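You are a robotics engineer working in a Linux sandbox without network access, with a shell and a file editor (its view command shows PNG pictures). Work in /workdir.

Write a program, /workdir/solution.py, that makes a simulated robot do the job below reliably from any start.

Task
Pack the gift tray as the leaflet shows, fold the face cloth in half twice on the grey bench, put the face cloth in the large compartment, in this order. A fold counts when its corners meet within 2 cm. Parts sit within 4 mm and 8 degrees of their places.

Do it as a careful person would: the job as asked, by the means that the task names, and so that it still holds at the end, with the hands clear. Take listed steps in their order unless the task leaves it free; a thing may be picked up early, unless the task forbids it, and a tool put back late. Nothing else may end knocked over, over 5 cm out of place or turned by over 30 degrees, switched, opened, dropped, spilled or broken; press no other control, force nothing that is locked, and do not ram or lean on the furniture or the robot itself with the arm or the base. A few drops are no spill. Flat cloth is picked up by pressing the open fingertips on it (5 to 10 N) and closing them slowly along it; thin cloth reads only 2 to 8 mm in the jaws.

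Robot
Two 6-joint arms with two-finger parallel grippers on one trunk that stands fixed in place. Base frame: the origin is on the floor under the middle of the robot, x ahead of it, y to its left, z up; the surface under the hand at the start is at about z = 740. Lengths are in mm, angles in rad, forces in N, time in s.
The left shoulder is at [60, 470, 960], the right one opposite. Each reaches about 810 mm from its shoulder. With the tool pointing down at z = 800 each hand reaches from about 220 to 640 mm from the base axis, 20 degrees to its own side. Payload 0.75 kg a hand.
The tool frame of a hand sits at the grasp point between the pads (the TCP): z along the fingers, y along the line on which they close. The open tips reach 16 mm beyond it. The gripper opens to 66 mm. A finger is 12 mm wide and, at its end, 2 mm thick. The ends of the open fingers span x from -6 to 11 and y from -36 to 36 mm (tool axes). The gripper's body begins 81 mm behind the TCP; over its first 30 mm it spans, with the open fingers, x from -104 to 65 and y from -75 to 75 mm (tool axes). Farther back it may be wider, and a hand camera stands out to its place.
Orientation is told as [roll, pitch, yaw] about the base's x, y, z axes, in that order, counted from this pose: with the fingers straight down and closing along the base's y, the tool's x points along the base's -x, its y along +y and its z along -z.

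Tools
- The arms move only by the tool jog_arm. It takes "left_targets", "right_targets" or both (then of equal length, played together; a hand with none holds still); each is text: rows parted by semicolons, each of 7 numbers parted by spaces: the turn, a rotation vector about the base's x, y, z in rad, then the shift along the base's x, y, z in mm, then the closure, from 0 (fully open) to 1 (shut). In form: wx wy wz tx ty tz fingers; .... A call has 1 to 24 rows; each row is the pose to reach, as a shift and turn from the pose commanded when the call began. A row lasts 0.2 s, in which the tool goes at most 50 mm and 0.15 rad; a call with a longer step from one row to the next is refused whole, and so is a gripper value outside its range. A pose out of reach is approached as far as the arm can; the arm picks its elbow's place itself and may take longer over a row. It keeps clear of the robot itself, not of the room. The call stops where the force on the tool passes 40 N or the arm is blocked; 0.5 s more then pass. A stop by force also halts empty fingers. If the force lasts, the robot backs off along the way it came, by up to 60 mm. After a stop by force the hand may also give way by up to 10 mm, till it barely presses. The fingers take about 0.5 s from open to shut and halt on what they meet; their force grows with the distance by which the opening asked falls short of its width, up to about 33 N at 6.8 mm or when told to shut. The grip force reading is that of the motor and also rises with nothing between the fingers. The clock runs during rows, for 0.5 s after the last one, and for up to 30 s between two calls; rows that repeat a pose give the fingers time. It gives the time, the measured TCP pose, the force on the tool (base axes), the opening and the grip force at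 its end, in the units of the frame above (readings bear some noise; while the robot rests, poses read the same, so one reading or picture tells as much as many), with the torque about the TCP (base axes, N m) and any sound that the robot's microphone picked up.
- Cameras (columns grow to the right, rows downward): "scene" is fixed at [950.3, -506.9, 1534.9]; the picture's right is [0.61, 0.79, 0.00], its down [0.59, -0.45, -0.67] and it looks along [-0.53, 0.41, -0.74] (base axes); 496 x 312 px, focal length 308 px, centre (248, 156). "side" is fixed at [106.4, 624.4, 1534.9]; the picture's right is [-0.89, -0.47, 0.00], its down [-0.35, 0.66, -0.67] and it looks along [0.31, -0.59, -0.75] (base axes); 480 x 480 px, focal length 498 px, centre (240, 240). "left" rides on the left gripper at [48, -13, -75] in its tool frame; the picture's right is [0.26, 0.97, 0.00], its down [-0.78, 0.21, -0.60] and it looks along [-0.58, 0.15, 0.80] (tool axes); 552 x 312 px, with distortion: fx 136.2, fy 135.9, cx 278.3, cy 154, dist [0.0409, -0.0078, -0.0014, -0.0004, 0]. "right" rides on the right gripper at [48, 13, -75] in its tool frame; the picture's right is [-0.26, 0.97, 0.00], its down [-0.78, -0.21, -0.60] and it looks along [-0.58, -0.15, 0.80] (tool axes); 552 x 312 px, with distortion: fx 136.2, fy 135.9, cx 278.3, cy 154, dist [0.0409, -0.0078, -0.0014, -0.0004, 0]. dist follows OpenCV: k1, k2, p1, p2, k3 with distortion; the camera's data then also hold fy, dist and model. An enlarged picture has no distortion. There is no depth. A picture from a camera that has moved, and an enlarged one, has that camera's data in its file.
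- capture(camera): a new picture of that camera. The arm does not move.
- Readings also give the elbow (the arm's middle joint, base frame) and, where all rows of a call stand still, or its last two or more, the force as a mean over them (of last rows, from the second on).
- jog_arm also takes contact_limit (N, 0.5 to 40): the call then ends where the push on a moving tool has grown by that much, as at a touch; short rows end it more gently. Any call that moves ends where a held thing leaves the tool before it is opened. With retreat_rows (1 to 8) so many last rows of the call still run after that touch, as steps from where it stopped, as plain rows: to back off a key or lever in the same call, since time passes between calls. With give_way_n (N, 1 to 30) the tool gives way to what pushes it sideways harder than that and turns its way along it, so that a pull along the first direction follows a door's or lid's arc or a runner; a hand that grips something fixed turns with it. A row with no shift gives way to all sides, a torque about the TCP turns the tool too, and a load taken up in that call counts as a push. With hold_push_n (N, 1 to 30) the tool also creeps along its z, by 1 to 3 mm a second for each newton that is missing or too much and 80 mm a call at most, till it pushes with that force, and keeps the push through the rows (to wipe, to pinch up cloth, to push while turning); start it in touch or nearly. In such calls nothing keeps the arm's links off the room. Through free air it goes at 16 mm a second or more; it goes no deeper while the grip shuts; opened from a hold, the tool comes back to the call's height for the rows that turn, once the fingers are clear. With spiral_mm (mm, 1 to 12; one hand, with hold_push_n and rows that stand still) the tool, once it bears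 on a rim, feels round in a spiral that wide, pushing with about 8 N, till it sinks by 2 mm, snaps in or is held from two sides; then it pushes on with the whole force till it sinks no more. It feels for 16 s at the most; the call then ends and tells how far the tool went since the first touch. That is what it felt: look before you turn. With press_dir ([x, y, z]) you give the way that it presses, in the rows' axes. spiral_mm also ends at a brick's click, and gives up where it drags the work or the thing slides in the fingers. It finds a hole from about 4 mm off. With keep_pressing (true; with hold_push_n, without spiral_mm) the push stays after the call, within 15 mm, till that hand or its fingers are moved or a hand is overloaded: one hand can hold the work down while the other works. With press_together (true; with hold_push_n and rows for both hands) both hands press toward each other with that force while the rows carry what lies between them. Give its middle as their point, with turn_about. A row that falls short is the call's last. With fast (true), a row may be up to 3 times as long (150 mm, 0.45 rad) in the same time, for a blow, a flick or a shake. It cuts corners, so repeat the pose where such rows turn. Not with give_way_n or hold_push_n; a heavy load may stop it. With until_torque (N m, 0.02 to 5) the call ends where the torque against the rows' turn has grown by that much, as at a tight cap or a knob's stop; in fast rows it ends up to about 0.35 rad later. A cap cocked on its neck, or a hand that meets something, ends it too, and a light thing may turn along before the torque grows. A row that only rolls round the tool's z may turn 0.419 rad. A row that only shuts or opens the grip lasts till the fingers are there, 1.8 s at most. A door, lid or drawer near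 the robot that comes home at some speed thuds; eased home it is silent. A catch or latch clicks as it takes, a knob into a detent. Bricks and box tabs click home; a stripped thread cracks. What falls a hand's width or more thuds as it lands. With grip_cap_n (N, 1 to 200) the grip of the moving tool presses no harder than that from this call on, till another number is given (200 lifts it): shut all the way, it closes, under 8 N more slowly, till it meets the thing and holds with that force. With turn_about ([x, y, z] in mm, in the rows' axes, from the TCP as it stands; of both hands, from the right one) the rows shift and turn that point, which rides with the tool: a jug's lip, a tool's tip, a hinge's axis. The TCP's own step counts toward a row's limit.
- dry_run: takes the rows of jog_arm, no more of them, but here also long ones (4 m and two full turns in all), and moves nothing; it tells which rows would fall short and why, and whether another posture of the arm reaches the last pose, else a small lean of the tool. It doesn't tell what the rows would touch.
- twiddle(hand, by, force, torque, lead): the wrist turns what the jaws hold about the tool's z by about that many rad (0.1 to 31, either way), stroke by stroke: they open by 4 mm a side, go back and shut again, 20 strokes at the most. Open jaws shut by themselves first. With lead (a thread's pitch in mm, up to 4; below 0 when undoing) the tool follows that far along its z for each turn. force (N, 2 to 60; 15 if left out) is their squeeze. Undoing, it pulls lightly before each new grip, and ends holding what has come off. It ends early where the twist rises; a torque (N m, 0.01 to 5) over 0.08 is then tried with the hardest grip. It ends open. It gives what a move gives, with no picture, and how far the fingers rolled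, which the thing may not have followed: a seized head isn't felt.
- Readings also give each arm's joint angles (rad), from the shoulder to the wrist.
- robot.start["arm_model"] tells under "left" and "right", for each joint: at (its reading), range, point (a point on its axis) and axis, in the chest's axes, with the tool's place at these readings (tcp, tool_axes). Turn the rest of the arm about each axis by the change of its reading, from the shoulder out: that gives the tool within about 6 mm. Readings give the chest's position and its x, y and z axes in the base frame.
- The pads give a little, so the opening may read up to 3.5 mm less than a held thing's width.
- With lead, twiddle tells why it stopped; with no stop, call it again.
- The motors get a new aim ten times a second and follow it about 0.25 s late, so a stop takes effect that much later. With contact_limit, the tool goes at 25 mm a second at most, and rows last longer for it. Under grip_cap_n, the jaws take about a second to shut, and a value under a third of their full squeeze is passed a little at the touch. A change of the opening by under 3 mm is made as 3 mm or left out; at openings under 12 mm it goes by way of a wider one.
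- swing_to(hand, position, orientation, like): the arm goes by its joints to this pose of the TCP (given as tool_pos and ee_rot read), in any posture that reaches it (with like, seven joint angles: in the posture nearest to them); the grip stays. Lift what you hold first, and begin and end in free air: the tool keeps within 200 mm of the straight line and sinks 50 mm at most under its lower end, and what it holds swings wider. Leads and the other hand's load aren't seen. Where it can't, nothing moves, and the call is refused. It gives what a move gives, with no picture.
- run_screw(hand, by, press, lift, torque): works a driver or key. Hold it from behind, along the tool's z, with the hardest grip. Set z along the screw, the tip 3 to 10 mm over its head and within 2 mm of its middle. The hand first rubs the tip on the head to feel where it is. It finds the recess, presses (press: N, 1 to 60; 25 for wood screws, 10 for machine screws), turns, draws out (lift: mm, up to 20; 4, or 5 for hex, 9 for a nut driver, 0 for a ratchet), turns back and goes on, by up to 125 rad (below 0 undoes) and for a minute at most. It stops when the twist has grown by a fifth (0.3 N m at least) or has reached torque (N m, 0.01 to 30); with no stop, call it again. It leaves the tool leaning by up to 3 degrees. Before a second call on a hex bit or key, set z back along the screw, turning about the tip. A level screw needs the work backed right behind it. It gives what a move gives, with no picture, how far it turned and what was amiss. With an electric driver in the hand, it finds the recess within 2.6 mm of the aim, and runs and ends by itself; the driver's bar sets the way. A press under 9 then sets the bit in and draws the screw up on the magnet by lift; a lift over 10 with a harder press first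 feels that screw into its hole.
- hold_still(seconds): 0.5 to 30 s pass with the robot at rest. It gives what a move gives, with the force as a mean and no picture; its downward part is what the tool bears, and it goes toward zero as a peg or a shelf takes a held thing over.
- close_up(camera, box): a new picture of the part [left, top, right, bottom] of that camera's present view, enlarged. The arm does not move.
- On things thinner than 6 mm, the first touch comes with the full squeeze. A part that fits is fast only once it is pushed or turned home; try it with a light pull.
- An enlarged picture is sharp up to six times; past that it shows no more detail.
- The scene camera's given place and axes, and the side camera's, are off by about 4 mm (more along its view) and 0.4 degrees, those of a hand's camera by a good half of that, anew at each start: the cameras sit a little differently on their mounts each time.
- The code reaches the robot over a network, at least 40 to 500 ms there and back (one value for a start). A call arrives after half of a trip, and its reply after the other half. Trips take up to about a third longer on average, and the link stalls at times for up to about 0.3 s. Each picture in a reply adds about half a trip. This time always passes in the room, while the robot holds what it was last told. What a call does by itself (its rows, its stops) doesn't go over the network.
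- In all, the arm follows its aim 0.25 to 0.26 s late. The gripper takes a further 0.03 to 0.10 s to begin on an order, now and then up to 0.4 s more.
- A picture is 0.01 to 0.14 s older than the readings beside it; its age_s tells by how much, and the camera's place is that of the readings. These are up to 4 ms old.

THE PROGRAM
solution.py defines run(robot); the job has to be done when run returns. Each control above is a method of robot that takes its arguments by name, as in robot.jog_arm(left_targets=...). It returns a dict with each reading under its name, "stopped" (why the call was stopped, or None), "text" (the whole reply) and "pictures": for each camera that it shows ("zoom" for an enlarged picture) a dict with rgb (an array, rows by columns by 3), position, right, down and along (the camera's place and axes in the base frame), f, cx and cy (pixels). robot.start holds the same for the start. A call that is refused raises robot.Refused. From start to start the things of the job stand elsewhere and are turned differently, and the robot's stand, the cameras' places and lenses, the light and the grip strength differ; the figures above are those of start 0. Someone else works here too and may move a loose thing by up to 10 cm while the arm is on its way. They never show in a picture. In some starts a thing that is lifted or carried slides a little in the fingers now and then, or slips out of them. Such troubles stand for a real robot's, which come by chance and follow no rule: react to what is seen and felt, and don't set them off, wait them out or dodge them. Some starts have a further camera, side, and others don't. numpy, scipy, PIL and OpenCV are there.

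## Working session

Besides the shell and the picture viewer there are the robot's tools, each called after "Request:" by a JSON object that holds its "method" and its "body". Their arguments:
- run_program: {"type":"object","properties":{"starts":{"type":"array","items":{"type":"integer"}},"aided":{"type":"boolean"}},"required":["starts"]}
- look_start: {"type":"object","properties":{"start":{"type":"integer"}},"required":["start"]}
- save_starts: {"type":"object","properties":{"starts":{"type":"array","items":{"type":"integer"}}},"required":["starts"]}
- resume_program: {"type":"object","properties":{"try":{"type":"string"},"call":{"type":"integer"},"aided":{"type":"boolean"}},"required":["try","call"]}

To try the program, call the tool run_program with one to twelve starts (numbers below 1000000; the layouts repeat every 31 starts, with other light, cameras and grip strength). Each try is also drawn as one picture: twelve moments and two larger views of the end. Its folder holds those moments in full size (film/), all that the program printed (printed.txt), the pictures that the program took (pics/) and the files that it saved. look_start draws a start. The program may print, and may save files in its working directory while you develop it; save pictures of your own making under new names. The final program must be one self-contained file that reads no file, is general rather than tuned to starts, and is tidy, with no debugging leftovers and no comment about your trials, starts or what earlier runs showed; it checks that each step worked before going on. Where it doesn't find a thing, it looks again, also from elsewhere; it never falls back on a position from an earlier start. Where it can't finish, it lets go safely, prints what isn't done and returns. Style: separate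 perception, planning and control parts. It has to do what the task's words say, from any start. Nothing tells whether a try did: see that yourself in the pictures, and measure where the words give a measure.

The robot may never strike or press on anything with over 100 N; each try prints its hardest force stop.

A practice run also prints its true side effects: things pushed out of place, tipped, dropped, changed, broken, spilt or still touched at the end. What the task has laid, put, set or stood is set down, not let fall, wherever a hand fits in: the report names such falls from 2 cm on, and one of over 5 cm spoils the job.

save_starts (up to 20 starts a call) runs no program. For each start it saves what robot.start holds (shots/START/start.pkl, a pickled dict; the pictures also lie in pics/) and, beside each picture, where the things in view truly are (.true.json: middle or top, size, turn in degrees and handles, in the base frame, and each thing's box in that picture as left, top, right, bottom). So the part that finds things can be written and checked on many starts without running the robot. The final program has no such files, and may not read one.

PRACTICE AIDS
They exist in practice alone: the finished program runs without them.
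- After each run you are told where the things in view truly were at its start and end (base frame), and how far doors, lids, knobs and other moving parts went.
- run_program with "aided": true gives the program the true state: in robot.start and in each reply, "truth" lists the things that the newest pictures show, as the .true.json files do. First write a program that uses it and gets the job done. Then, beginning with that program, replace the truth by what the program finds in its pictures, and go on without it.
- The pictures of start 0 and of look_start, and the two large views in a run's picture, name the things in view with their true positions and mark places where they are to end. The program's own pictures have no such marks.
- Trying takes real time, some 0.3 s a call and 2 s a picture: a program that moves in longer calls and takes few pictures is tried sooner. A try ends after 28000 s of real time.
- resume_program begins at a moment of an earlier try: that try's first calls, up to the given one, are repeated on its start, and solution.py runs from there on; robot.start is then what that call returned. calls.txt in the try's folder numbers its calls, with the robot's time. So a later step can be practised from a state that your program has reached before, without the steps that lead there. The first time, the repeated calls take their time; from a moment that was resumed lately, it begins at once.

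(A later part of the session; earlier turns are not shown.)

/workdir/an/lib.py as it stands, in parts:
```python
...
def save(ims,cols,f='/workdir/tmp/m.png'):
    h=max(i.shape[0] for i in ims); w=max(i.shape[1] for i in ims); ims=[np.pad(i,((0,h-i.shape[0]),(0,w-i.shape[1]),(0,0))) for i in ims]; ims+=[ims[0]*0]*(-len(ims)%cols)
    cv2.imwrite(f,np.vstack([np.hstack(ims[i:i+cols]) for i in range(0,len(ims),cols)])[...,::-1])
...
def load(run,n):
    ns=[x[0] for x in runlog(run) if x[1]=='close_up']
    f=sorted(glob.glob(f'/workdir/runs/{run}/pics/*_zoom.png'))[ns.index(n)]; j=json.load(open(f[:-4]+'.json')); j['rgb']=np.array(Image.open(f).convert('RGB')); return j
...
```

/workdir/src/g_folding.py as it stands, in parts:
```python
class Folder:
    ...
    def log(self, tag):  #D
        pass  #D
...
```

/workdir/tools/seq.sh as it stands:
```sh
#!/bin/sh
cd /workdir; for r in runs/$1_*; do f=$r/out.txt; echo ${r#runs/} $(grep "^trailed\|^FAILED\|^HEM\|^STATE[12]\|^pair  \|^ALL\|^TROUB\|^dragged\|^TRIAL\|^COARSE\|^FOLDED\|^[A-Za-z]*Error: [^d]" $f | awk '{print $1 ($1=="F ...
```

Request:
{"method": "run_program", "body": {"starts": [651,653,654,656,659,661,662,663,664,665,666,667], "aided": true}}

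```text
start 651: the program ran to its end; ended at 626 s after 324 calls; force stops 0; side effects: face cloth is still touched; picture: runs/068_start651/film.png
truly, at the start (base frame, mm): soap dish middle [383.0, 130.0, 749.0], turned 165.0 degrees; slatted rack middle [374.0, 367.0, 751.0], turned 25.0 degrees; guest soap middle [594.0, 172.0, 751.0], turned 94.0 degrees; tea light middle [515.0, 264.0, 752.0], turned -93.0 degrees; tea light middle [345.0, 278.0, 752.0], turned 81.0 degrees; face cloth middle [447.0, -53.0, 761.0], its own corners [[482.0, 15.0, 743.0], [397.0, -36.0, 743.0], [407.0, -193.0, 743.0], [554.0, -18.0, 744.0]], 35% lying open; grey bench top [682.0, -52.0, 740.0], turned -90.0 degrees; large compartment top [527.0, -352.0, 744.0], turned -90.0 degrees; gift tray middle [477.0, -352.0, 754.0], turned -90.0 degrees
truly, at the end (base frame, mm): soap dish middle [319.0, 205.0, 749.0], turned -138.0 degrees; slatted rack middle [374.0, 367.0, 751.0], turned 25.0 degrees; guest soap middle [594.0, 172.0, 751.0], turned 94.0 degrees; tea light middle [515.0, 264.0, 752.0], turned -93.0 degrees; tea light middle [345.0, 278.0, 752.0], turned 81.0 degrees; face cloth middle [559.0, -19.0, 755.0], its own corners [[403.0, -11.0, 743.0], [591.0, 8.0, 744.0], [586.0, -66.0, 788.0], [492.0, -27.0, 754.0]], 33% lying open; grey bench top [682.0, -52.0, 740.0], turned -90.0 degrees; large compartment top [527.0, -352.0, 744.0], turned -90.0 degrees; gift leaflet middle [811.0, -34.0, 873.0], turned -81.0 degrees; gift tray middle [477.0, -352.0, 754.0], turned -90.0 degrees

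start 653: the program ran to its end; ended at 591 s after 365 calls; force stops 0; side effects: face cloth is still touched; picture: runs/068_start653/film.png
truly, at the start (base frame, mm): soap dish middle [332.0, 244.0, 749.0], turned 38.0 degrees; slatted rack middle [315.0, 426.0, 751.0], turned 102.0 degrees; guest soap middle [497.0, 172.0, 751.0], turned -167.0 degrees; tea light middle [480.0, 304.0, 752.0], turned 33.0 degrees; tea light middle [517.0, 377.0, 752.0], turned 45.0 degrees; face cloth middle [439.0, -68.0, 761.0], its own corners [[454.0, 7.0, 746.0], [382.0, -65.0, 743.0], [433.0, -209.0, 743.0], [532.0, -2.0, 744.0]], 34% lying open; grey bench top [632.0, -52.0, 740.0], turned -90.0 degrees; large compartment top [477.0, -352.0, 744.0], turned -90.0 degrees; gift tray middle [427.0, -352.0, 754.0], turned -90.0 degrees
truly, at the end (base frame, mm): soap dish middle [332.0, 244.0, 749.0], turned 38.0 degrees; slatted rack middle [315.0, 426.0, 751.0], turned 102.0 degrees; guest soap middle [496.0, 196.0, 751.0], turned 179.0 degrees; tea light middle [480.0, 304.0, 752.0], turned 33.0 degrees; tea light middle [517.0, 377.0, 752.0], turned 45.0 degrees; face cloth middle [306.0, -49.0, 763.0], its own corners [[359.0, 74.0, 839.0], [218.0, -52.0, 674.0], [360.0, -175.0, 838.0], [409.0, -42.0, 748.0]], 43% lying open; grey bench top [632.0, -52.0, 740.0], turned -90.0 degrees; large compartment top [477.0, -352.0, 744.0], turned -90.0 degrees; gift tray middle [427.0, -352.0, 754.0], turned -90.0 degrees

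start 654: the program ran to its end; ended at 648 s after 354 calls; force stops 0; side effects: face cloth is still touched; picture: runs/068_start654/film.png
truly, at the start (base frame, mm): soap dish middle [610.0, 412.0, 749.0], turned 108.0 degrees; slatted rack middle [307.0, 568.0, 751.0], turned 120.0 degrees; guest soap middle [357.0, 379.0, 751.0], turned 60.0 degrees; tea light middle [526.0, 274.0, 752.0], turned 15.0 degrees; tea light middle [358.0, 228.0, 752.0], turned -143.0 degrees; face cloth middle [471.0, 20.0, 760.0], its own corners [[496.0, 93.0, 747.0], [416.0, 32.0, 743.0], [442.0, -121.0, 743.0], [564.0, 77.0, 745.0]], 34% lying open; grey bench top [632.0, 48.0, 740.0], turned -90.0 degrees; large compartment top [477.0, -252.0, 744.0], turned -90.0 degrees; gift tray middle [427.0, -252.0, 754.0], turned -90.0 degrees
truly, at the end (base frame, mm): soap dish middle [610.0, 412.0, 749.0], turned 108.0 degrees; slatted rack middle [307.0, 568.0, 751.0], turned 120.0 degrees; guest soap middle [357.0, 379.0, 751.0], turned 60.0 degrees; tea light middle [526.0, 274.0, 752.0], turned 15.0 degrees; tea light middle [358.0, 229.0, 752.0], turned -144.0 degrees; face cloth middle [485.0, 65.0, 752.0], its own corners [[382.0, 49.0, 769.0], [606.0, 160.0, 763.0], [484.0, 99.0, 743.0], [356.0, -8.0, 774.0]], 43% lying open; grey bench top [632.0, 48.0, 740.0], turned -90.0 degrees; large compartment top [477.0, -252.0, 744.0], turned -90.0 degrees; gift tray middle [427.0, -252.0, 754.0], turned -90.0 degrees

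start 656: the program ran to its end; ended at 525 s after 308 calls; force stops 0; side effects: none; picture: runs/068_start656/film.png
truly, at the start (base frame, mm): soap dish middle [408.0, 93.0, 749.0], turned 11.0 degrees; slatted rack middle [353.0, 273.0, 751.0], turned 177.0 degrees; guest soap middle [544.0, 110.0, 751.0], turned -179.0 degrees; tea light middle [293.0, 75.0, 752.0], turned -124.0 degrees; tea light middle [477.0, 346.0, 752.0], turned 126.0 degrees; face cloth middle [427.0, -79.0, 761.0], its own corners [[446.0, -6.0, 745.0], [372.0, -73.0, 743.0], [415.0, -223.0, 743.0], [520.0, -17.0, 744.0]], 35% lying open; grey bench top [632.0, -52.0, 740.0], turned -90.0 degrees; large compartment top [477.0, -352.0, 744.0], turned -90.0 degrees; gift tray middle [427.0, -352.0, 754.0], turned -90.0 degrees
truly, at the end (base frame, mm): soap dish middle [399.0, 128.0, 749.0], turned 11.0 degrees; slatted rack middle [353.0, 273.0, 751.0], turned 177.0 degrees; guest soap middle [554.0, 112.0, 751.0], turned -177.0 degrees; tea light middle [293.0, 75.0, 752.0], turned -124.0 degrees; tea light middle [477.0, 346.0, 752.0], turned 126.0 degrees; face cloth middle [480.0, -355.0, 757.0], its own corners [[547.0, -299.0, 747.0], [540.0, -289.0, 749.0], [548.0, -284.0, 758.0], [549.0, -288.0, 767.0]], 26% lying open; grey bench top [632.0, -52.0, 740.0], turned -90.0 degrees; large compartment top [477.0, -352.0, 744.0], turned -90.0 degrees; gift tray middle [427.0, -352.0, 754.0], turned -90.0 degrees

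start 659: the program ran to its end; ended at 567 s after 319 calls; force stops 0; side effects: face cloth is still touched; picture: runs/068_start659/film.png
truly, at the start (base frame, mm): soap dish middle [316.0, -28.0, 749.0], turned 107.0 degrees; slatted rack middle [354.0, 198.0, 751.0], turned 121.0 degrees; guest soap middle [535.0, 95.0, 751.0], turned 73.0 degrees; tea light middle [620.0, 286.0, 752.0], turned -39.0 degrees; tea light middle [402.0, 27.0, 752.0], turned 39.0 degrees; face cloth middle [431.0, -125.0, 762.0], its own corners [[456.0, -53.0, 747.0], [377.0, -116.0, 743.0], [407.0, -265.0, 743.0], [523.0, -68.0, 744.0]], 33% lying open; grey bench top [632.0, -102.0, 740.0], turned -90.0 degrees; large compartment top [477.0, -402.0, 744.0], turned -90.0 degrees; gift tray middle [427.0, -402.0, 754.0], turned -90.0 degrees
truly, at the end (base frame, mm): soap dish middle [276.0, 3.0, 749.0], turned 111.0 degrees; slatted rack middle [354.0, 198.0, 751.0], turned 121.0 degrees; guest soap middle [535.0, 95.0, 751.0], turned 73.0 degrees; tea light middle [620.0, 286.0, 752.0], turned -39.0 degrees; tea light middle [406.0, 60.0, 752.0], turned 18.0 degrees; face cloth middle [478.0, -43.0, 934.0], its own corners [[496.0, 88.0, 799.0], [509.0, -187.0, 815.0], [517.0, -154.0, 1046.0], [491.0, 93.0, 1058.0]], 20% lying open; grey bench top [632.0, -102.0, 740.0], turned -90.0 degrees; large compartment top [477.0, -402.0, 744.0], turned -90.0 degrees; gift leaflet middle [756.0, -147.0, 873.0], turned -81.0 degrees; gift tray middle [427.0, -402.0, 754.0], turned -90.0 degrees

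start 661: the program ran to its end; ended at 637 s after 359 calls; force stops 0; side effects: face cloth is still touched; picture: runs/068_start661/film.png
truly, at the start (base frame, mm): soap dish middle [321.0, 80.0, 749.0], turned -39.0 degrees; slatted rack middle [342.0, 378.0, 751.0], turned 63.0 degrees; guest soap middle [438.0, 294.0, 751.0], turned -176.0 degrees; tea light middle [539.0, 431.0, 752.0], turned 85.0 degrees; tea light middle [344.0, 278.0, 752.0], turned 116.0 degrees; face cloth middle [441.0, -60.0, 762.0], its own corners [[445.0, 18.0, 748.0], [388.0, -65.0, 743.0], [463.0, -201.0, 743.0], [512.0, 20.0, 744.0]], 33% lying open; grey bench top [632.0, -52.0, 740.0], turned -90.0 degrees; large compartment top [477.0, -352.0, 744.0], turned -90.0 degrees; gift tray middle [427.0, -352.0, 754.0], turned -90.0 degrees
truly, at the end (base frame, mm): soap dish middle [300.0, 74.0, 749.0], turned -54.0 degrees; slatted rack middle [342.0, 378.0, 751.0], turned 63.0 degrees; guest soap middle [438.0, 294.0, 751.0], turned -176.0 degrees; tea light middle [539.0, 431.0, 752.0], turned 85.0 degrees; tea light middle [344.0, 278.0, 752.0], turned 116.0 degrees; face cloth middle [299.0, -52.0, 792.0], its own corners [[354.0, 79.0, 743.0], [283.0, 78.0, 876.0], [292.0, -164.0, 872.0], [397.0, -189.0, 745.0]], 49% lying open; grey bench top [632.0, -52.0, 740.0], turned -90.0 degrees; large compartment top [477.0, -352.0, 744.0], turned -90.0 degrees; gift tray middle [427.0, -352.0, 754.0], turned -90.0 degrees

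start 662: the program ran to its end; ended at 635 s after 361 calls; force stops 0; side effects: face cloth is still touched; picture: runs/068_start662/film.png
truly, at the start (base frame, mm): soap dish middle [661.0, 160.0, 749.0], turned 180.0 degrees; slatted rack middle [433.0, 351.0, 751.0], turned -54.0 degrees; guest soap middle [534.0, 427.0, 751.0], turned 79.0 degrees; tea light middle [524.0, 232.0, 752.0], turned 161.0 degrees; tea light middle [543.0, 168.0, 752.0], turned -166.0 degrees; face cloth middle [566.0, -45.0, 762.0], its own corners [[570.0, 34.0, 743.0], [516.0, -53.0, 743.0], [584.0, -185.0, 743.0], [647.0, 34.0, 745.0]], 33% lying open; grey bench top [682.0, -52.0, 740.0], turned -90.0 degrees; large compartment top [527.0, -352.0, 744.0], turned -90.0 degrees; gift tray middle [477.0, -352.0, 754.0], turned -90.0 degrees
truly, at the end (base frame, mm): soap dish middle [661.0, 160.0, 749.0], turned 180.0 degrees; slatted rack middle [433.0, 351.0, 751.0], turned -54.0 degrees; guest soap middle [534.0, 427.0, 751.0], turned 79.0 degrees; tea light middle [524.0, 232.0, 752.0], turned 161.0 degrees; tea light middle [539.0, 160.0, 759.0], turned 124.0 degrees; face cloth middle [411.0, 34.0, 750.0], its own corners [[371.0, -117.0, 772.0], [506.0, 26.0, 746.0], [323.0, 181.0, 743.0], [338.0, 127.0, 759.0]], 45% lying open; grey bench top [682.0, -52.0, 740.0], turned -90.0 degrees; large compartment top [527.0, -352.0, 744.0], turned -90.0 degrees; gift tray middle [477.0, -352.0, 754.0], turned -90.0 degrees; gift leaflet middle [801.0, -128.0, 873.0], turned -85.0 degrees

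start 663: the program ran to its end; ended at 606 s after 332 calls; force stops 0; side effects: none; picture: runs/068_start663/film.png
truly, at the start (base frame, mm): soap dish middle [387.0, 22.0, 749.0], turned -8.0 degrees; slatted rack middle [424.0, 271.0, 751.0], turned -164.0 degrees; guest soap middle [395.0, 113.0, 751.0], turned 79.0 degrees; tea light middle [575.0, 26.0, 752.0], turned 81.0 degrees; tea light middle [582.0, 264.0, 752.0], turned 93.0 degrees; face cloth middle [522.0, -114.0, 762.0], its own corners [[543.0, -42.0, 748.0], [466.0, -111.0, 743.0], [516.0, -254.0, 743.0], [605.0, -50.0, 746.0]], 33% lying open; grey bench top [682.0, -152.0, 740.0], turned -90.0 degrees; large compartment top [527.0, -452.0, 744.0], turned -90.0 degrees; gift tray middle [477.0, -452.0, 754.0], turned -90.0 degrees
truly, at the end (base frame, mm): soap dish middle [365.0, 41.0, 749.0], turned 0.0 degrees; slatted rack middle [442.0, 219.0, 751.0], turned -164.0 degrees; guest soap middle [371.0, 147.0, 751.0], turned 64.0 degrees; tea light middle [575.0, 26.0, 752.0], turned 81.0 degrees; tea light middle [582.0, 264.0, 752.0], turned 93.0 degrees; face cloth middle [418.0, 22.0, 761.0], its own corners [[469.0, 88.0, 748.0], [472.0, 96.0, 751.0], [476.0, 94.0, 758.0], [489.0, 84.0, 743.0]], 27% lying open; grey bench top [682.0, -152.0, 740.0], turned -90.0 degrees; large compartment top [527.0, -452.0, 744.0], turned -90.0 degrees; gift tray middle [477.0, -452.0, 754.0], turned -90.0 degrees

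start 664: the program ran to its end; ended at 569 s after 340 calls; force stops 0; side effects: face cloth is still touched; picture: runs/068_start664/film.png
truly, at the start (base frame, mm): soap dish middle [351.0, 146.0, 749.0], turned -165.0 degrees; slatted rack middle [507.0, 177.0, 751.0], turned 100.0 degrees; guest soap middle [541.0, 319.0, 751.0], turned -126.0 degrees; tea light middle [429.0, 360.0, 752.0], turned -122.0 degrees; tea light middle [338.0, -3.0, 752.0], turned 3.0 degrees; face cloth middle [408.0, -130.0, 760.0], its own corners [[426.0, -57.0, 749.0], [350.0, -125.0, 743.0], [396.0, -271.0, 743.0], [487.0, -63.0, 745.0]], 34% lying open; grey bench top [632.0, -102.0, 740.0], turned -90.0 degrees; large compartment top [477.0, -402.0, 744.0], turned -90.0 degrees
truly, at the end (base frame, mm): soap dish middle [320.0, 170.0, 749.0], turned -164.0 degrees; slatted rack middle [501.0, 211.0, 751.0], turned 84.0 degrees; guest soap middle [541.0, 319.0, 751.0], turned -126.0 degrees; tea light middle [429.0, 360.0, 752.0], turned -122.0 degrees; tea light middle [363.0, 55.0, 752.0], turned 27.0 degrees; face cloth middle [449.0, 118.0, 761.0], its own corners [[404.0, 92.0, 744.0], [378.0, 26.0, 746.0], [419.0, 104.0, 764.0], [497.0, 133.0, 746.0]], 22% lying open; grey bench top [632.0, -102.0, 740.0], turned -90.0 degrees; large compartment top [477.0, -402.0, 744.0], turned -90.0 degrees; gift leaflet middle [701.0, -41.0, 873.0], turned -97.0 degrees; gift tray middle [427.0, -402.0, 754.0], turned -90.0 degrees

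start 665: the program ran to its end; ended at 589 s after 276 calls; force stops 0; side effects: face cloth is still touched; picture: runs/068_start665/film.png
truly, at the start (base frame, mm): soap dish middle [422.0, 76.0, 749.0], turned -70.0 degrees; slatted rack middle [348.0, 407.0, 751.0], turned -141.0 degrees; guest soap middle [584.0, 315.0, 751.0], turned 39.0 degrees; tea light middle [414.0, 229.0, 752.0], turned -108.0 degrees; tea light middle [451.0, 541.0, 752.0], turned 50.0 degrees; face cloth middle [582.0, 4.0, 763.0], its own corners [[588.0, 81.0, 746.0], [537.0, -4.0, 743.0], [613.0, -132.0, 743.0], [651.0, 85.0, 744.0]], 31% lying open; grey bench top [682.0, -2.0, 740.0], turned -90.0 degrees; large compartment top [527.0, -302.0, 744.0], turned -90.0 degrees; gift tray middle [477.0, -302.0, 754.0], turned -90.0 degrees
truly, at the end (base frame, mm): soap dish middle [375.0, 207.0, 749.0], turned -45.0 degrees; slatted rack middle [348.0, 407.0, 751.0], turned -141.0 degrees; guest soap middle [584.0, 315.0, 751.0], turned 39.0 degrees; tea light middle [415.0, 246.0, 752.0], turned -126.0 degrees; tea light middle [451.0, 541.0, 752.0], turned 50.0 degrees; face cloth middle [392.0, 25.0, 763.0], its own corners [[443.0, 168.0, 763.0], [395.0, 154.0, 834.0], [436.0, -78.0, 822.0], [491.0, -94.0, 753.0]], 51% lying open; grey bench top [682.0, -2.0, 740.0], turned -90.0 degrees; large compartment top [527.0, -302.0, 744.0], turned -90.0 degrees; gift tray middle [477.0, -302.0, 754.0], turned -90.0 degrees

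start 666: the program ran to its end; ended at 630 s after 359 calls; force stops 0; side effects: gift soap is still touched; face cloth is still touched; picture: runs/068_start666/film.png
truly, at the start (base frame, mm): soap dish middle [567.0, 146.0, 749.0], turned -96.0 degrees; slatted rack middle [327.0, 319.0, 751.0], turned -70.0 degrees; guest soap middle [325.0, 197.0, 751.0], turned -11.0 degrees; tea light middle [464.0, 209.0, 752.0], turned 17.0 degrees; tea light middle [520.0, 443.0, 752.0], turned 109.0 degrees; face cloth middle [430.0, -28.0, 762.0], its own corners [[435.0, 53.0, 749.0], [376.0, -32.0, 743.0], [452.0, -169.0, 743.0], [499.0, 48.0, 745.0]], 33% lying open; grey bench top [632.0, -52.0, 740.0], turned -90.0 degrees; large compartment top [477.0, -352.0, 744.0], turned -90.0 degrees; gift tray middle [427.0, -352.0, 754.0], turned -90.0 degrees
truly, at the end (base frame, mm): soap dish middle [567.0, 146.0, 749.0], turned -96.0 degrees; slatted rack middle [327.0, 318.0, 751.0], turned -70.0 degrees; guest soap middle [321.0, 201.0, 751.0], turned -11.0 degrees; tea light middle [473.0, 218.0, 752.0], turned 21.0 degrees; tea light middle [520.0, 443.0, 752.0], turned 109.0 degrees; face cloth middle [307.0, 43.0, 749.0], its own corners [[358.0, 150.0, 756.0], [357.0, 94.0, 751.0], [263.0, -149.0, 755.0], [447.0, 19.0, 755.0]], 60% lying open; grey bench top [632.0, -52.0, 740.0], turned -90.0 degrees; large compartment top [477.0, -352.0, 744.0], turned -90.0 degrees; gift leaflet middle [807.0, 23.0, 873.0], turned -73.0 degrees; gift tray middle [427.0, -352.0, 754.0], turned -90.0 degrees

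start 667: the program ran to its end; ended at 575 s after 279 calls; force stops 1, the hardest at 40 N; side effects: face cloth is still touched; picture: runs/068_start667/film.png
truly, at the start (base frame, mm): soap dish middle [515.0, 110.0, 749.0], turned -140.0 degrees; slatted rack middle [444.0, 419.0, 751.0], turned -107.0 degrees; guest soap middle [424.0, 260.0, 751.0], turned -41.0 degrees; tea light middle [318.0, 69.0, 752.0], turned -60.0 degrees; tea light middle [341.0, 145.0, 752.0], turned 164.0 degrees; face cloth middle [519.0, -56.0, 761.0], its own corners [[530.0, 21.0, 747.0], [461.0, -53.0, 743.0], [518.0, -198.0, 743.0], [595.0, 15.0, 744.0]], 35% lying open; grey bench top [632.0, -52.0, 740.0], turned -90.0 degrees; large compartment top [477.0, -352.0, 744.0], turned -90.0 degrees; gift tray middle [427.0, -352.0, 754.0], turned -90.0 degrees
truly, at the end (base frame, mm): soap dish middle [315.0, 124.0, 749.0], turned -179.0 degrees; slatted rack middle [444.0, 419.0, 751.0], turned -107.0 degrees; guest soap middle [424.0, 260.0, 751.0], turned -41.0 degrees; tea light middle [293.0, 76.0, 752.0], turned -8.0 degrees; tea light middle [320.0, 172.0, 752.0], turned 173.0 degrees; face cloth middle [375.0, -80.0, 749.0], its own corners [[441.0, 83.0, 746.0], [473.0, -170.0, 775.0], [228.0, -202.0, 751.0], [411.0, -48.0, 743.0]], 56% lying open; grey bench top [632.0, -52.0, 740.0], turned -90.0 degrees; large compartment top [477.0, -352.0, 744.0], turned -90.0 degrees; gift tray middle [427.0, -352.0, 754.0], turned -90.0 degrees; gift leaflet middle [776.0, -163.0, 873.0], turned -109.0 degrees
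```

```bash
cd /workdir; tools/seq.sh 068; python3 an/tab.py '068*'; for r in runs/068_*; do echo ${r#runs/} $(grep "^  meet\|^MEET" $r/out.txt | sed 's/\(\.[0-9]\)[0-9]*/\1/g') $(grep "^Runtime\|^TROUBLE\|^real" $r/out.txt); done
```

```text
068_start651 .d.H2T.d.d.d.d.d.C.d.T
068_start653 .d.H2T.HT.d.C.d.d.H
068_start654 .d.ff.H2T.C.H2T.d.
068_start656 .d.H2T.T.d.C.H222ALL SPREAD 15
068_start659 .d.HC.HC.HC.HC.H
068_start661 .d.H2T.d.T.f.f.C.C.H
068_start662 .d.ff.H2T.H.HC.d.
068_start663 .d.H2T..f.C.d.C.H2
068_start664 .d.H2T.d.C.d.C.ffT.T.d
068_start665 .d.C.T.ff.C.d.H
068_start666 .H2T.d.f.C.T.d.d.d.C.
068_start667 .d.HCffT.CffT.d.C.d.
68_start651  f1 L  -6,  4 R   6, 15 | pin dy  -9 -14 -14 off  15 o 7.4  6.4 |  -6,  4 -12, 11 -17,  8 S19
68_start653  f1 L  -8,  5 R   7, 15 | pin dy -13 -16 -17 off  14 o 6.6  5.6 |  -8,  5   4,  2  -2,  1 S12
68_start654  f1 L  -2,  5 R  12, 15 | pin dy -10 -11 -13 off  13 o 7.4  6.2 |  -3,  5 -11,  8 -21, -1 S21 |  15,-10  11,-17  -6,-11 S21
68_start656  f1 L -12,  5 R   8, 18 | pin dy -14 -14 -17 off  15 o 7.2  5.7 | -12, 10  -2,  8  -4,  6 S16 |   1, 13   5, 14  -7,  6 S15
68_start661  f1 L -12,  6 R   8, 25 | pin dy -12 -13 -16 off  22 o 7.6  6.0 | -15, 10 -20, 16 -25, 15 S29
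68_start662  f1 L  -6, 10 R  12, 14 | pin dy -14 -10 -11 off  13 o 8.5  7.3 |  -5, 11  -5,  9 -15,  3 S15
68_start663  f1 L -13,  8 R   6, 17 | pin dy -10 -13 -13 off  17 o 7.8  6.4 | -20, 14   2, 19   0, 21 S24 |  20, -4   7,  6   3,  8 S21
68_start664  f1 L  -6,  7 R   6, 18 | pin dy -12 -13 -16 off  15 o 7.8  6.8 |  -5,  7  -2, 11  -6, 10 S12
68_start666  f1 L  -6,  4 R  11, 12 | pin dy -11 -13 -16 off   9 o 8.4  7.0 |  -6,  5   7,  5   0, -2 S13
068_start651 meet 5.5 3.5 -0.7 4.2 MEET True RuntimeError: debug limit real 1509 sim 626
068_start653 meet 0.0 0.0 2.0 -2.0 MEET True RuntimeError: debug limit real 1501 sim 591
068_start654 meet 11.0 7.5 5.8 1.6 MEET False meet 12.9 7.9 2.4 5.5 MEET False RuntimeError: debug limit real 1533 sim 648
068_start656 meet 0.0 0.0 -5.9 5.9 MEET True meet 1.7e-14 0.4 1.3 -0.8 MEET True real 1267 sim 525
068_start659 RuntimeError: debug limit real 1505 sim 567
068_start661 meet 0.0 0.0 0.6 -0.6 MEET True RuntimeError: debug limit real 1508 sim 637
068_start662 meet 5.9 5.9 1.1 4.8 MEET True RuntimeError: debug limit real 1502 sim 635
068_start663 meet 0.0 0.0 3.4 -3.4 MEET True meet 0.0 0.0 7.1 -7.1 MEET True RuntimeError: debug limit real 1501 sim 606
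068_start664 meet 1.2e-14 3.5 -2.5 6.0 MEET True RuntimeError: debug limit real 1503 sim 569
068_start665 RuntimeError: debug limit real 1502 sim 588
068_start666 meet -5.4e-15 4.0 2.8 1.1 MEET True RuntimeError: debug limit real 1501 sim 630
068_start667 RuntimeError: debug limit real 1501 sim 575
```

```bash
cd /workdir && cat > tools/zseq.py <<'P'
import sys,glob,re
from PIL import Image,ImageDraw
rows=[]
for r in sys.argv[2:]:
    fs=sorted(glob.glob(f'/workdir/runs/{r}/z*.png'))
    k=[i for i,f in enumerate(fs) if sys.argv[1] in f]
    rows.append((r,fs[k[0]:][:9] if k else fs[:9]))
S=200; W=Image.new('RGB',(S*9,S*len(rows))); d=ImageDraw.Draw(W)
for j,(r,fs) in enumerate(rows):
    for i,f in enumerate(fs):
        W.paste(Image.open(f).resize((S,S)),(S*i,S*j)); d.text((S*i+3,S*j+3),(r[-3:]+' ' if i==0 else '')+f.split('/')[-1][1:-4],fill='yellow')
W.save('/workdir/tmp/m.png')
P
python3 tools/zseq.py STATE2 068_start651 068_start653 068_start654 068_start656 068_start661 068_start662 068_start663 068_start664 068_start666
for s in 651 653 654 656 661 662 663 664 666; do echo $s; grep -A12 "^MEET" runs/068_start$s/out.txt | grep "^pinched\|^hung\|^trailed" | head -3 | cut -c1-200; done
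```

```text
651
pinched  n118 t210 [446, 70, 743] rel [[-6, 4, 2], [-11, 10, 3], [-20, 5, 6]] 0.25 775.0 SPREAD 21 | l [417.3  70.2 749.9] o4.8 Fz13
hung     n119 t216 [[438, 406, 902], [431, 349, 1116], [475, 424, 906], [383, 307, 760]] 0.17 1134.0 | l [ 424.1  344.9 1125.5] o3.8 Fz5
trailed  n122 t223 [[567, 197, 744], [489, -9, 752], [485, 224, 756], [400, 310, 743]] 0.57 780.0 | l [482.  -12.4 757.4] o3.8 Fz3
653
pinched  n115 t176 [398, 57, 743] rel [[-7, 7, 3], [-13, -6, 6], [1, 3, 14]] 0.26 773.0 SPREAD 17 | l [382.4  44.1 752.8] o3.8 Fz9
hung     n117 t182 [[371, 402, 899], [373, 351, 1116], [424, 406, 903], [339, 327, 756]] 0.15 1133.0 | l [ 370.1  342.8 1126.5] o3.8 Fz4
trailed  n120 t188 [[521, 187, 766], [435, -6, 745], [398, 233, 761], [318, 299, 744]] 0.6 782.0 | l [431.2 -13.3 756.6] o3.8 Fz3
654
pinched  n161 t264 [396, 174, 743] rel [[-4, 3, 6], [-20, -6, 7], [-11, 5, 7]] 0.25 774.0 SPREAD 21 | l [367.4 163.2 750.3] o4.4 Fz14
hung     n162 t269 [[423, 409, 902], [372, 380, 1118], [322, 338, 901], [387, 419, 772]] 0.16 1137.0 | l [ 367.1  379.6 1126.1] o4.1 Fz5
trailed  n165 t276 [[492, 131, 744], [438, 28, 748], [303, 227, 757], [425, 288, 761]] 0.49 771.0 | l [433.1  24.9 752.5] o4.1 Fz1
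656
pinched  n113 t178 [443, 51, 743] rel [[-15, 7, 0], [-13, 0, 2], [-13, -7, 25]] 0.26 780.0 SPREAD 17 | l [425.4  43.7 749.5] o4.2 Fz16
hung     n115 t185 [[467, 364, 887], [386, 345, 1144], [384, 352, 1120], [451, 409, 880]] 0.12 1144.0 | l [ 381.5  345.4 1125. ] o3.8 Fz5
trailed  n118 t192 [[500, 199, 744], [443, -12, 775], [445, -9, 751], [476, 238, 748]] 0.38 792.0 | l [441.3 -13.  758. ] o3.8 Fz2
661
pinched  n117 t187 [442, 81, 744] rel [[-19, 9, 9], [-41, 2, 13], [-49, 9, 19]] 0.26 783.0 SPREAD 50 | l [403.6  85.3 749.7] o4.4 Fz10
hung     n118 t192 [399, 431, 899] rel [[12, -21, 8], [-26, -82, 235], [-34, -76, 241]] 0.12 1140.0 SPREAD 86 | l [ 373.5  346.4 1125.7] o4.1 Fz5
trailed  n121 t199 [[520, 187, 743], [423, -8, 766], [431, -15, 762], [539, 196, 744]] 0.38 793.0 | l [434.8 -13.2 753.9] o4.1 Fz3
662
pinched  n162 t284 [460, 62, 742] rel [[-4, 11, 1], [-4, 10, 6], [-14, 4, 8]] 0.25 773.0 SPREAD 15 | l [439.7  63.2 750.8] o4.5 Fz12
hung     n163 t290 [[430, 401, 903], [432, 348, 1117], [466, 387, 908], [374, 333, 766]] 0.15 1137.0 | l [ 425.7  343.6 1124.6] o4.3 Fz4
trailed  n166 t297 [[516, 173, 750], [490, -9, 748], [504, 216, 743], [402, 271, 743]] 0.41 773.0 | l [484.3  -9.1 751.7] o4.3 Fz4
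663
pinched  n116 t213 [431, 86, 741] rel [[22, -9, 2], [18, 6, 2], [13, -2, 9]] 0.25 783.0 SPREAD 24 | l [428.8  81.  749.9] o4.1 Fz11
hung     n117 t218 [[450, 390, 897], [436, 345, 1114], [478, 393, 908], [387, 323, 766]] 0.17 1134.0 | l [ 422.6  344.3 1123.8] o3.8 Fz3
trailed  n120 t225 [[481, 197, 756], [497, -10, 756], [471, 213, 766], [391, 271, 768]] 0.44 791.0 | l [482.1 -11.8 756.8] o3.8 Fz4
664
pinched  n116 t183 [454, 62, 742] rel [[-7, 7, 1], [-4, 10, 4], [-8, 8, 7]] 0.25 778.0 SPREAD 11 | l [434.9  68.3 751.3] o4.4 Fz14
hung     n117 t188 [[409, 392, 906], [383, 338, 1117], [412, 402, 914], [313, 347, 770]] 0.17 1139.0 | l [ 374.2  341.8 1126.1] o4.1 Fz4
trailed  n120 t195 [[407, 192, 768], [448, -12, 751], [397, 218, 761], [323, 264, 743]] 0.46 776.0 | l [438.2 -12.1 755.7] o4.1 Fz2
666
pinched  n95 t155 [414, 86, 742] rel [[-5, 6, 2], [6, 4, 4], [-5, -4, 7]] 0.25 773.0 SPREAD 14 | l [400.2  77.2 750.3] o4.3 Fz13
hung     n96 t160 [[411, 409, 901], [380, 347, 1115], [440, 397, 911], [324, 343, 766]] 0.15 1134.0 | l [ 372.4  343.9 1123.8] o3.8 Fz4
trailed  n99 t167 [[487, 148, 751], [441, -7, 751], [420, 202, 753], [367, 287, 753]] 0.3 783.0 | l [429.6 -11.5 757.5] o3.8 Fz2
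```

View /workdir/tmp/m.png

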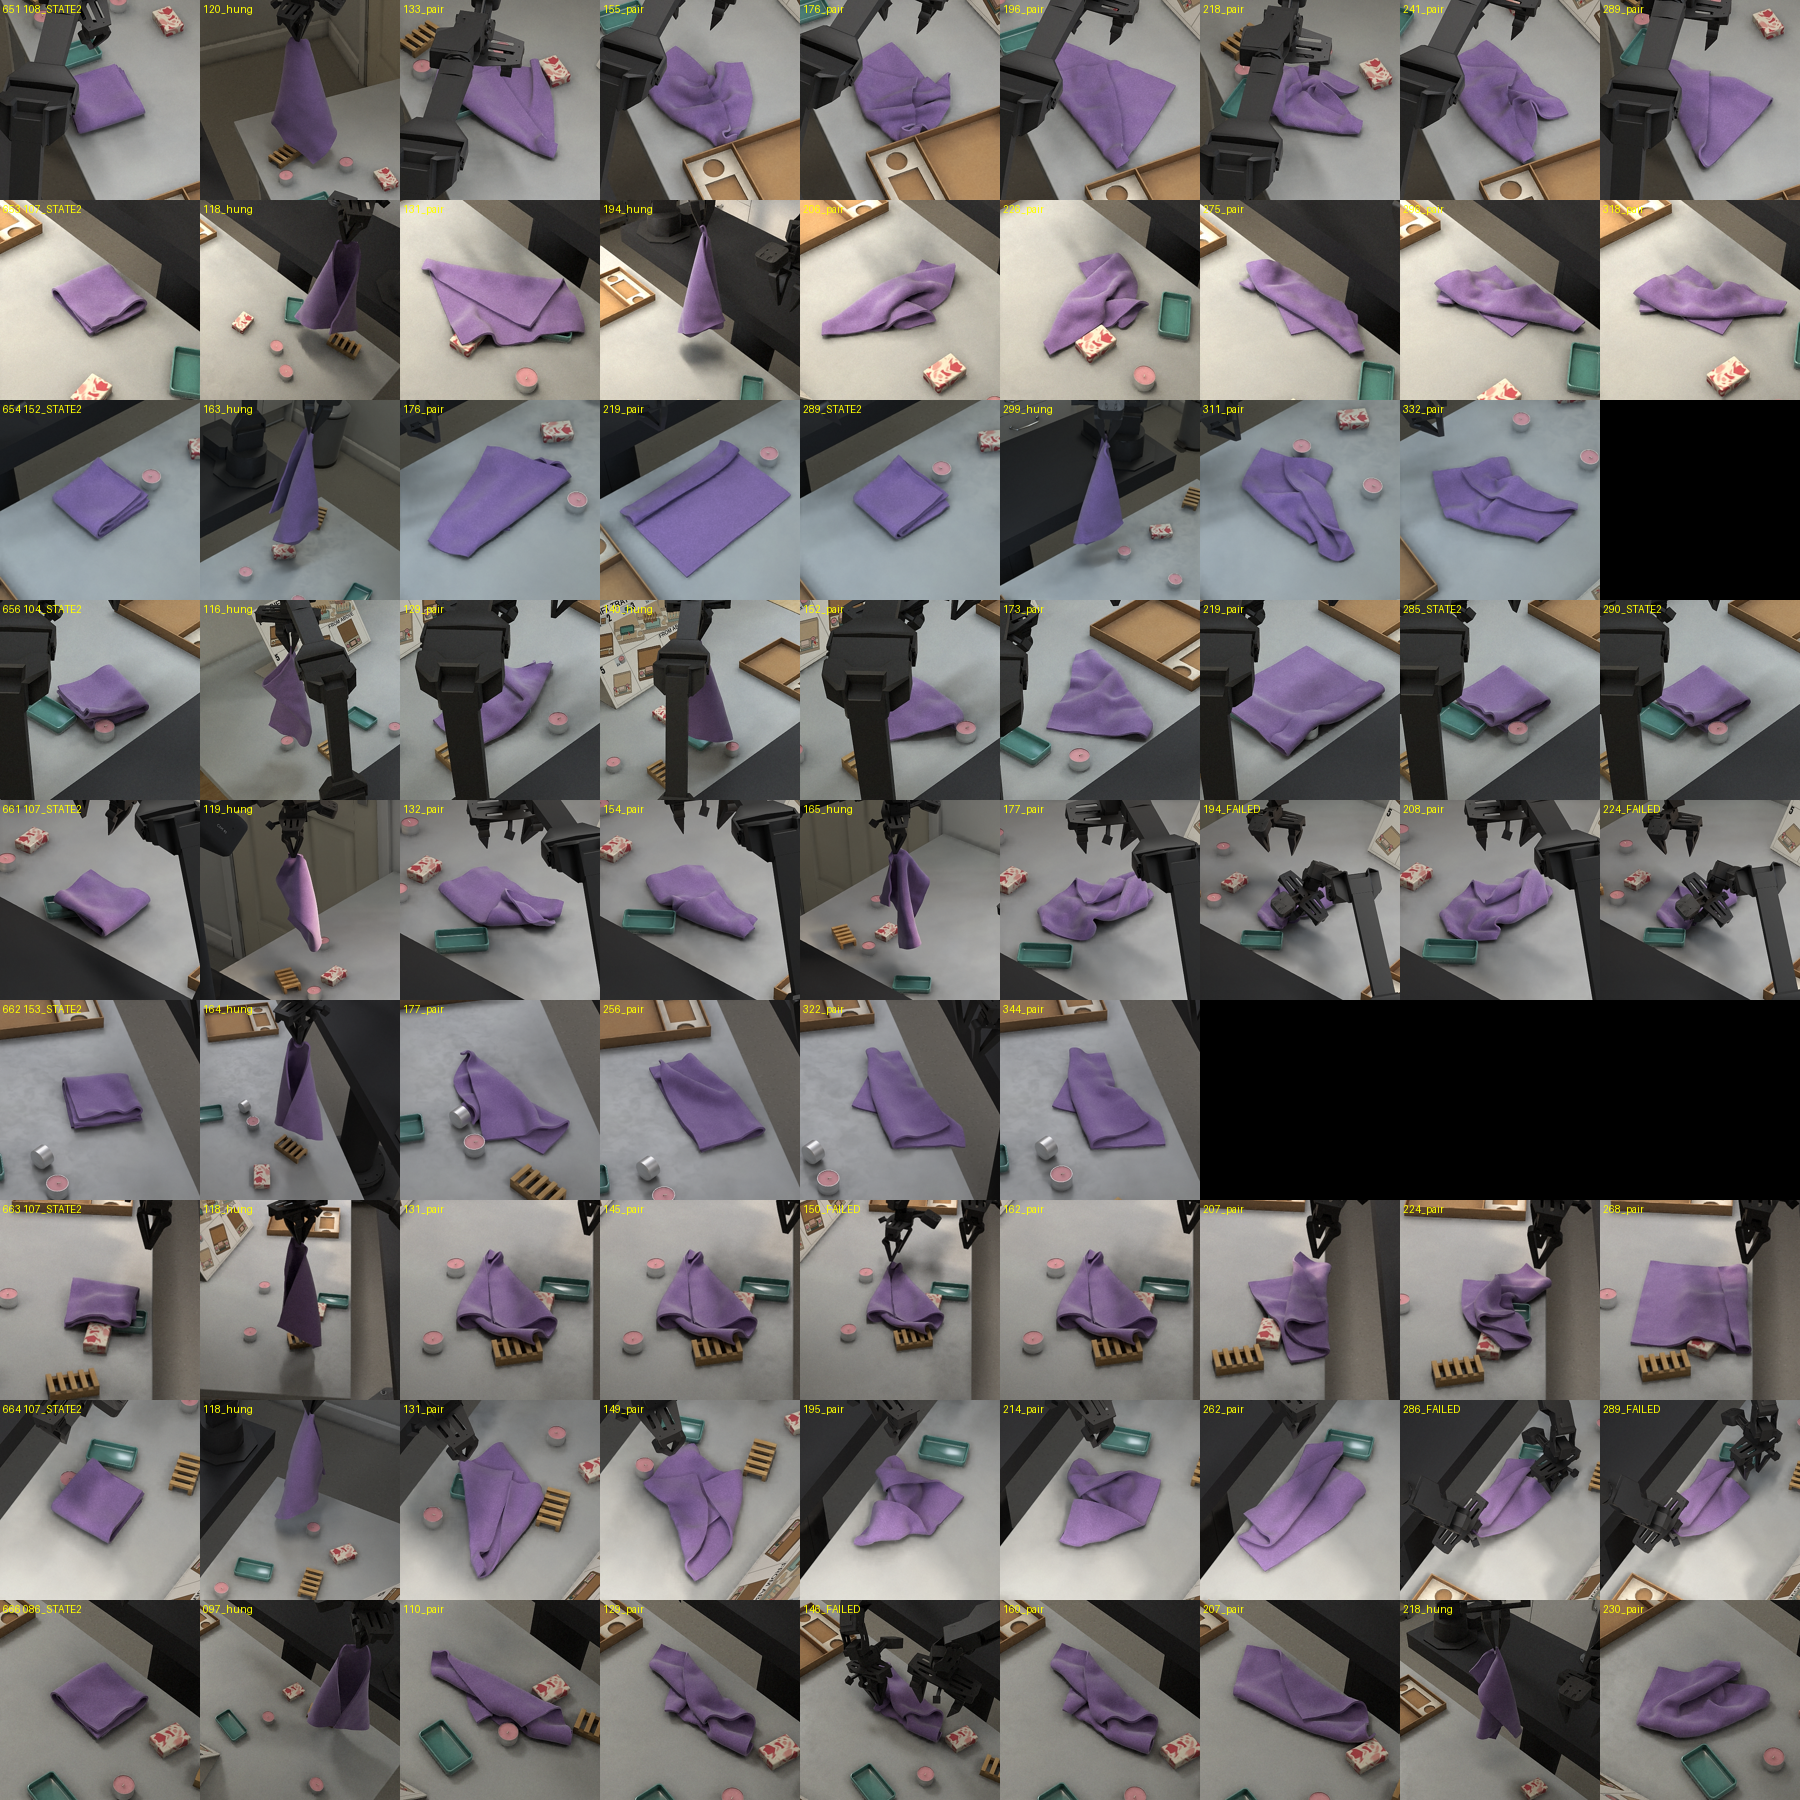

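```bash
cd /workdir && grep -n "    def rest" -A14 src/f_packing.py; grep -n "    def travel" -A26 src/f_packing.py; grep -n "    def go" -A12 src/f_packing.py; grep -n "def turned_near" -A6 src/*.py; for s in 651 653 654 662 664 666; do grep "^STATE2" runs/068_start$s/out.txt | head -1 | cut -c1-110;  grep -A12 "^MEET" runs/068_start$s/out.txt | grep "^pinched" | head -1 | cut -c1-150; done; python3 - <<'P'
import glob,json,pickle
import numpy as np
seen={}
for f in glob.glob('/workdir/runs/0[56]*/log.pkl'):
    s=int(f.split('start')[1].split('/')[0])
    if s%31 in seen: continue
    try: log=pickle.load(open(f,'rb'))
    except: continue
    t=[r.get('truth') for n,name,k,r in log[:3] if r.get('truth')]
    P={tuple(x['centre'][:2]) for tt in t for x in tt if x['name'] in('soap dish','slatted rack','guest soap','tea light')}
    tr=[x['centre'] for tt in t for x in tt if x['name']=='gift tray']
    if len(P)>=5 and tr:
        site=max(-50,tr[0][1]+110+185); seen[s%31]=round(min(p[1] for p in P if p[0]<tr[0][0]+130)-site-136)
print(sorted(seen.items(),key=lambda x:-x[1]))
P
```

```text
43:    def rest(self, *hands):
44-        for hand in hands:
45-            if norm(hand.pose[:3] - RESTING[hand.name][:3]) > 30 or norm(hand.pose[3:] - RESTING[hand.name][3:]) > 0.15:
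46-                self.travel(hand, RESTING[hand.name])
47-
48-    def calibrate_cameras(self):
49-        """Finds how each hand's camera sits on its mount from where the fingertips show."""
50-        for hand in (self.left, self.right):
51-            tips = apply(hand.tool, np.vstack(finger_pieces(hand.opening)))
52-            self.world.update(self.eyes.look(hand.name, tips), [Thing(FINGERS)], 4.5)
53-
54-    def search(self, things, others=()):
55-        """Finds the things on the bench, looking from more places until all are clearly seen."""
56-        found = {thing.shape: [] for thing in things}
57-        taken = [self.world.place_of(other)[:2, 3] for other in others if other.base is not None]
35:    def travel(self, hand, pose, gap=None):
36-        """Takes an empty hand to a pose, high enough to pass over everything."""
37-        here = hand.pose
38-        path = [pose]
39-        if norm(pose[:2] - here[:2]) > 60 or abs(pose[3] - here[3]) > 0.5:
40-            path = [raised(end, max(0.0, TRAVEL_Z - end[2])) for end in (here, pose)] + path
41-        return self.go(hand, path, gaps={hand: hand.gap if gap is None else gap})
42-
43-    def rest(self, *hands):
44-        for hand in hands:
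45-            if norm(hand.pose[:3] - RESTING[hand.name][:3]) > 30 or norm(hand.pose[3:] - RESTING[hand.name][3:]) > 0.15:
46-                self.travel(hand, RESTING[hand.name])
47-
48-    def calibrate_cameras(self):
49-        """Finds how each hand's camera sits on its mount from where the fingertips show."""
50-        for hand in (self.left, self.right):
51-            tips = apply(hand.tool, np.vstack(finger_pieces(hand.opening)))
52-            self.world.update(self.eyes.look(hand.name, tips), [Thing(FINGERS)], 4.5)
53-
54-    def search(self, things, others=()):
55-        """Finds the things on the bench, looking from more places until all are clearly seen."""
56-        found = {thing.shape: [] for thing in things}
57-        taken = [self.world.place_of(other)[:2, 3] for other in others if other.base is not None]
58-        hands = (self.right, self.left) if TRAY in found else (self.left, self.right)
59-        stations = [(hand, lookouts(hand.name)[k]) for ks in ((0, 1), (2, 3)) for hand in hands for k in ks]
60-        for number, (hand, pose) in enumerate([*stations[:4], (None, None), *stations[4:]]):
61-            if hand:
29:    def go(self, hand, path, **options):
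30-        stopped = self.motion.follow({hand: path}, **options)
31-        if stopped and "left the tool" not in stopped:
32-            self.motion.follow({hand: [raised(hand.pose, 40)]})
33-        return not stopped
34-
35-    def travel(self, hand, pose, gap=None):
36-        """Takes an empty hand to a pose, high enough to pass over everything."""
37-        here = hand.pose
38-        path = [pose]
39-        if norm(pose[:2] - here[:2]) > 60 or abs(pose[3] - here[3]) > 0.5:
40-            path = [raised(end, max(0.0, TRAVEL_Z - end[2])) for end in (here, pose)] + path
41-        return self.go(hand, path, gaps={hand: hand.gap if gap is None else gap})
--
169:    def goal(self, part):
170-        spots = self.spots(part)
171-        place = 0.6 * spots[0] + 0.4 * spots[-1]
172-        return self.world.place_of(self.cell.tray) @ level_frame(*place, SEAT_LEVEL[part.shape], np.pi / 2)
173-
174-    def others(self, part):
175-        return [other for other in self.parts if other is not part and other not in self.packed]
176-
177-    def run(self):
178-        """Packs the parts that are not in their places, until a look over the tray shows them all there."""
179-        for _ in range(3):
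180-            waiting = [part for part in self.parts if part not in self.packed]
181-            if waiting:
src/d_planning.py:27:def turned_near(pose, arm):
src/d_planning.py-28-    """The pose with its yaw counted so that the wrist need not wind round."""
src/d_planning.py-29-    bearing = arm.bearing(pose)
src/d_planning.py-30-    return np.r_[pose[:3], bearing + wrap(pose[3] - bearing), pose[4:]]
src/d_planning.py-31-
src/d_planning.py-32-
src/d_planning.py-33-def viewpoint(arm, place, distance, yaw=None):
STATE2   n107 t189 [453, 82, 745] rel [[-6, 4, 7], [-12, 11, 10], [-17, 8, 18]] 0.27 778.0 SPREAD 19 | l [ 298
pinched  n118 t210 [446, 70, 743] rel [[-6, 4, 2], [-11, 10, 3], [-20, 5, 6]] 0.25 775.0 SPREAD 21 | l [417.3  70.2 749.9] o4.8 Fz13
STATE2   n106 t161 [404, 65, 743] rel [[-8, 5, 4], [4, 2, 8], [-2, 1, 21]] 0.27 777.0 SPREAD 12 | l [ 298.7  2
pinched  n115 t176 [398, 57, 743] rel [[-7, 7, 3], [-13, -6, 6], [1, 3, 14]] 0.26 773.0 SPREAD 17 | l [382.4  44.1 752.8] o3.8 Fz9
STATE2   n151 t247 [402, 184, 744] rel [[-3, 5, 9], [-11, 8, 15], [-21, -1, 21]] 0.27 780.0 SPREAD 21 | l [ 29
pinched  n161 t264 [396, 174, 743] rel [[-4, 3, 6], [-20, -6, 7], [-11, 5, 7]] 0.25 774.0 SPREAD 21 | l [367.4 163.2 750.3] o4.4 Fz14
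STATE2   n152 t268 [470, 77, 743] rel [[-5, 11, 10], [-5, 9, 15], [-15, 3, 21]] 0.26 776.0 SPREAD 15 | r [352.
pinched  n162 t284 [460, 62, 742] rel [[-4, 11, 1], [-4, 10, 6], [-14, 4, 8]] 0.25 773.0 SPREAD 15 | l [439.7  63.2 750.8] o4.5 Fz12
STATE2   n106 t167 [459, 75, 743] rel [[-5, 7, 6], [-2, 11, 12], [-6, 10, 20]] 0.27 787.0 SPREAD 12 | l [ 299.
pinched  n116 t183 [454, 62, 742] rel [[-7, 7, 1], [-4, 10, 4], [-8, 8, 7]] 0.25 778.0 SPREAD 11 | l [434.9  68.3 751.3] o4.4 Fz14
STATE2   n85 t139 [418, 99, 743] rel [[-6, 5, 5], [7, 5, 13], [0, -2, 24]] 0.27 777.0 SPREAD 13 | r [313.1  13
pinched  n95 t155 [414, 86, 742] rel [[-5, 6, 2], [6, 4, 4], [-5, -4, 7]] 0.25 773.0 SPREAD 14 | l [400.2  77.2 750.3] o4.3 Fz13
[(28, 166), (15, 111), (2, 86), (11, 83), (26, 79), (6, 66), (7, 53), (3, 49), (0, 44), (4, 42), (18, 41), (20, 34), (27, 34), (17, 30), (22, 8), (24, 5), (25, 1), (10, -6), (5, -11), (30, -12), (29, -15), (21, -15), (16, -17), (1, -21), (19, -52), (14, -53), (9, -64), (12, -64), (13, -89), (8, -114), (23, -192)]
```

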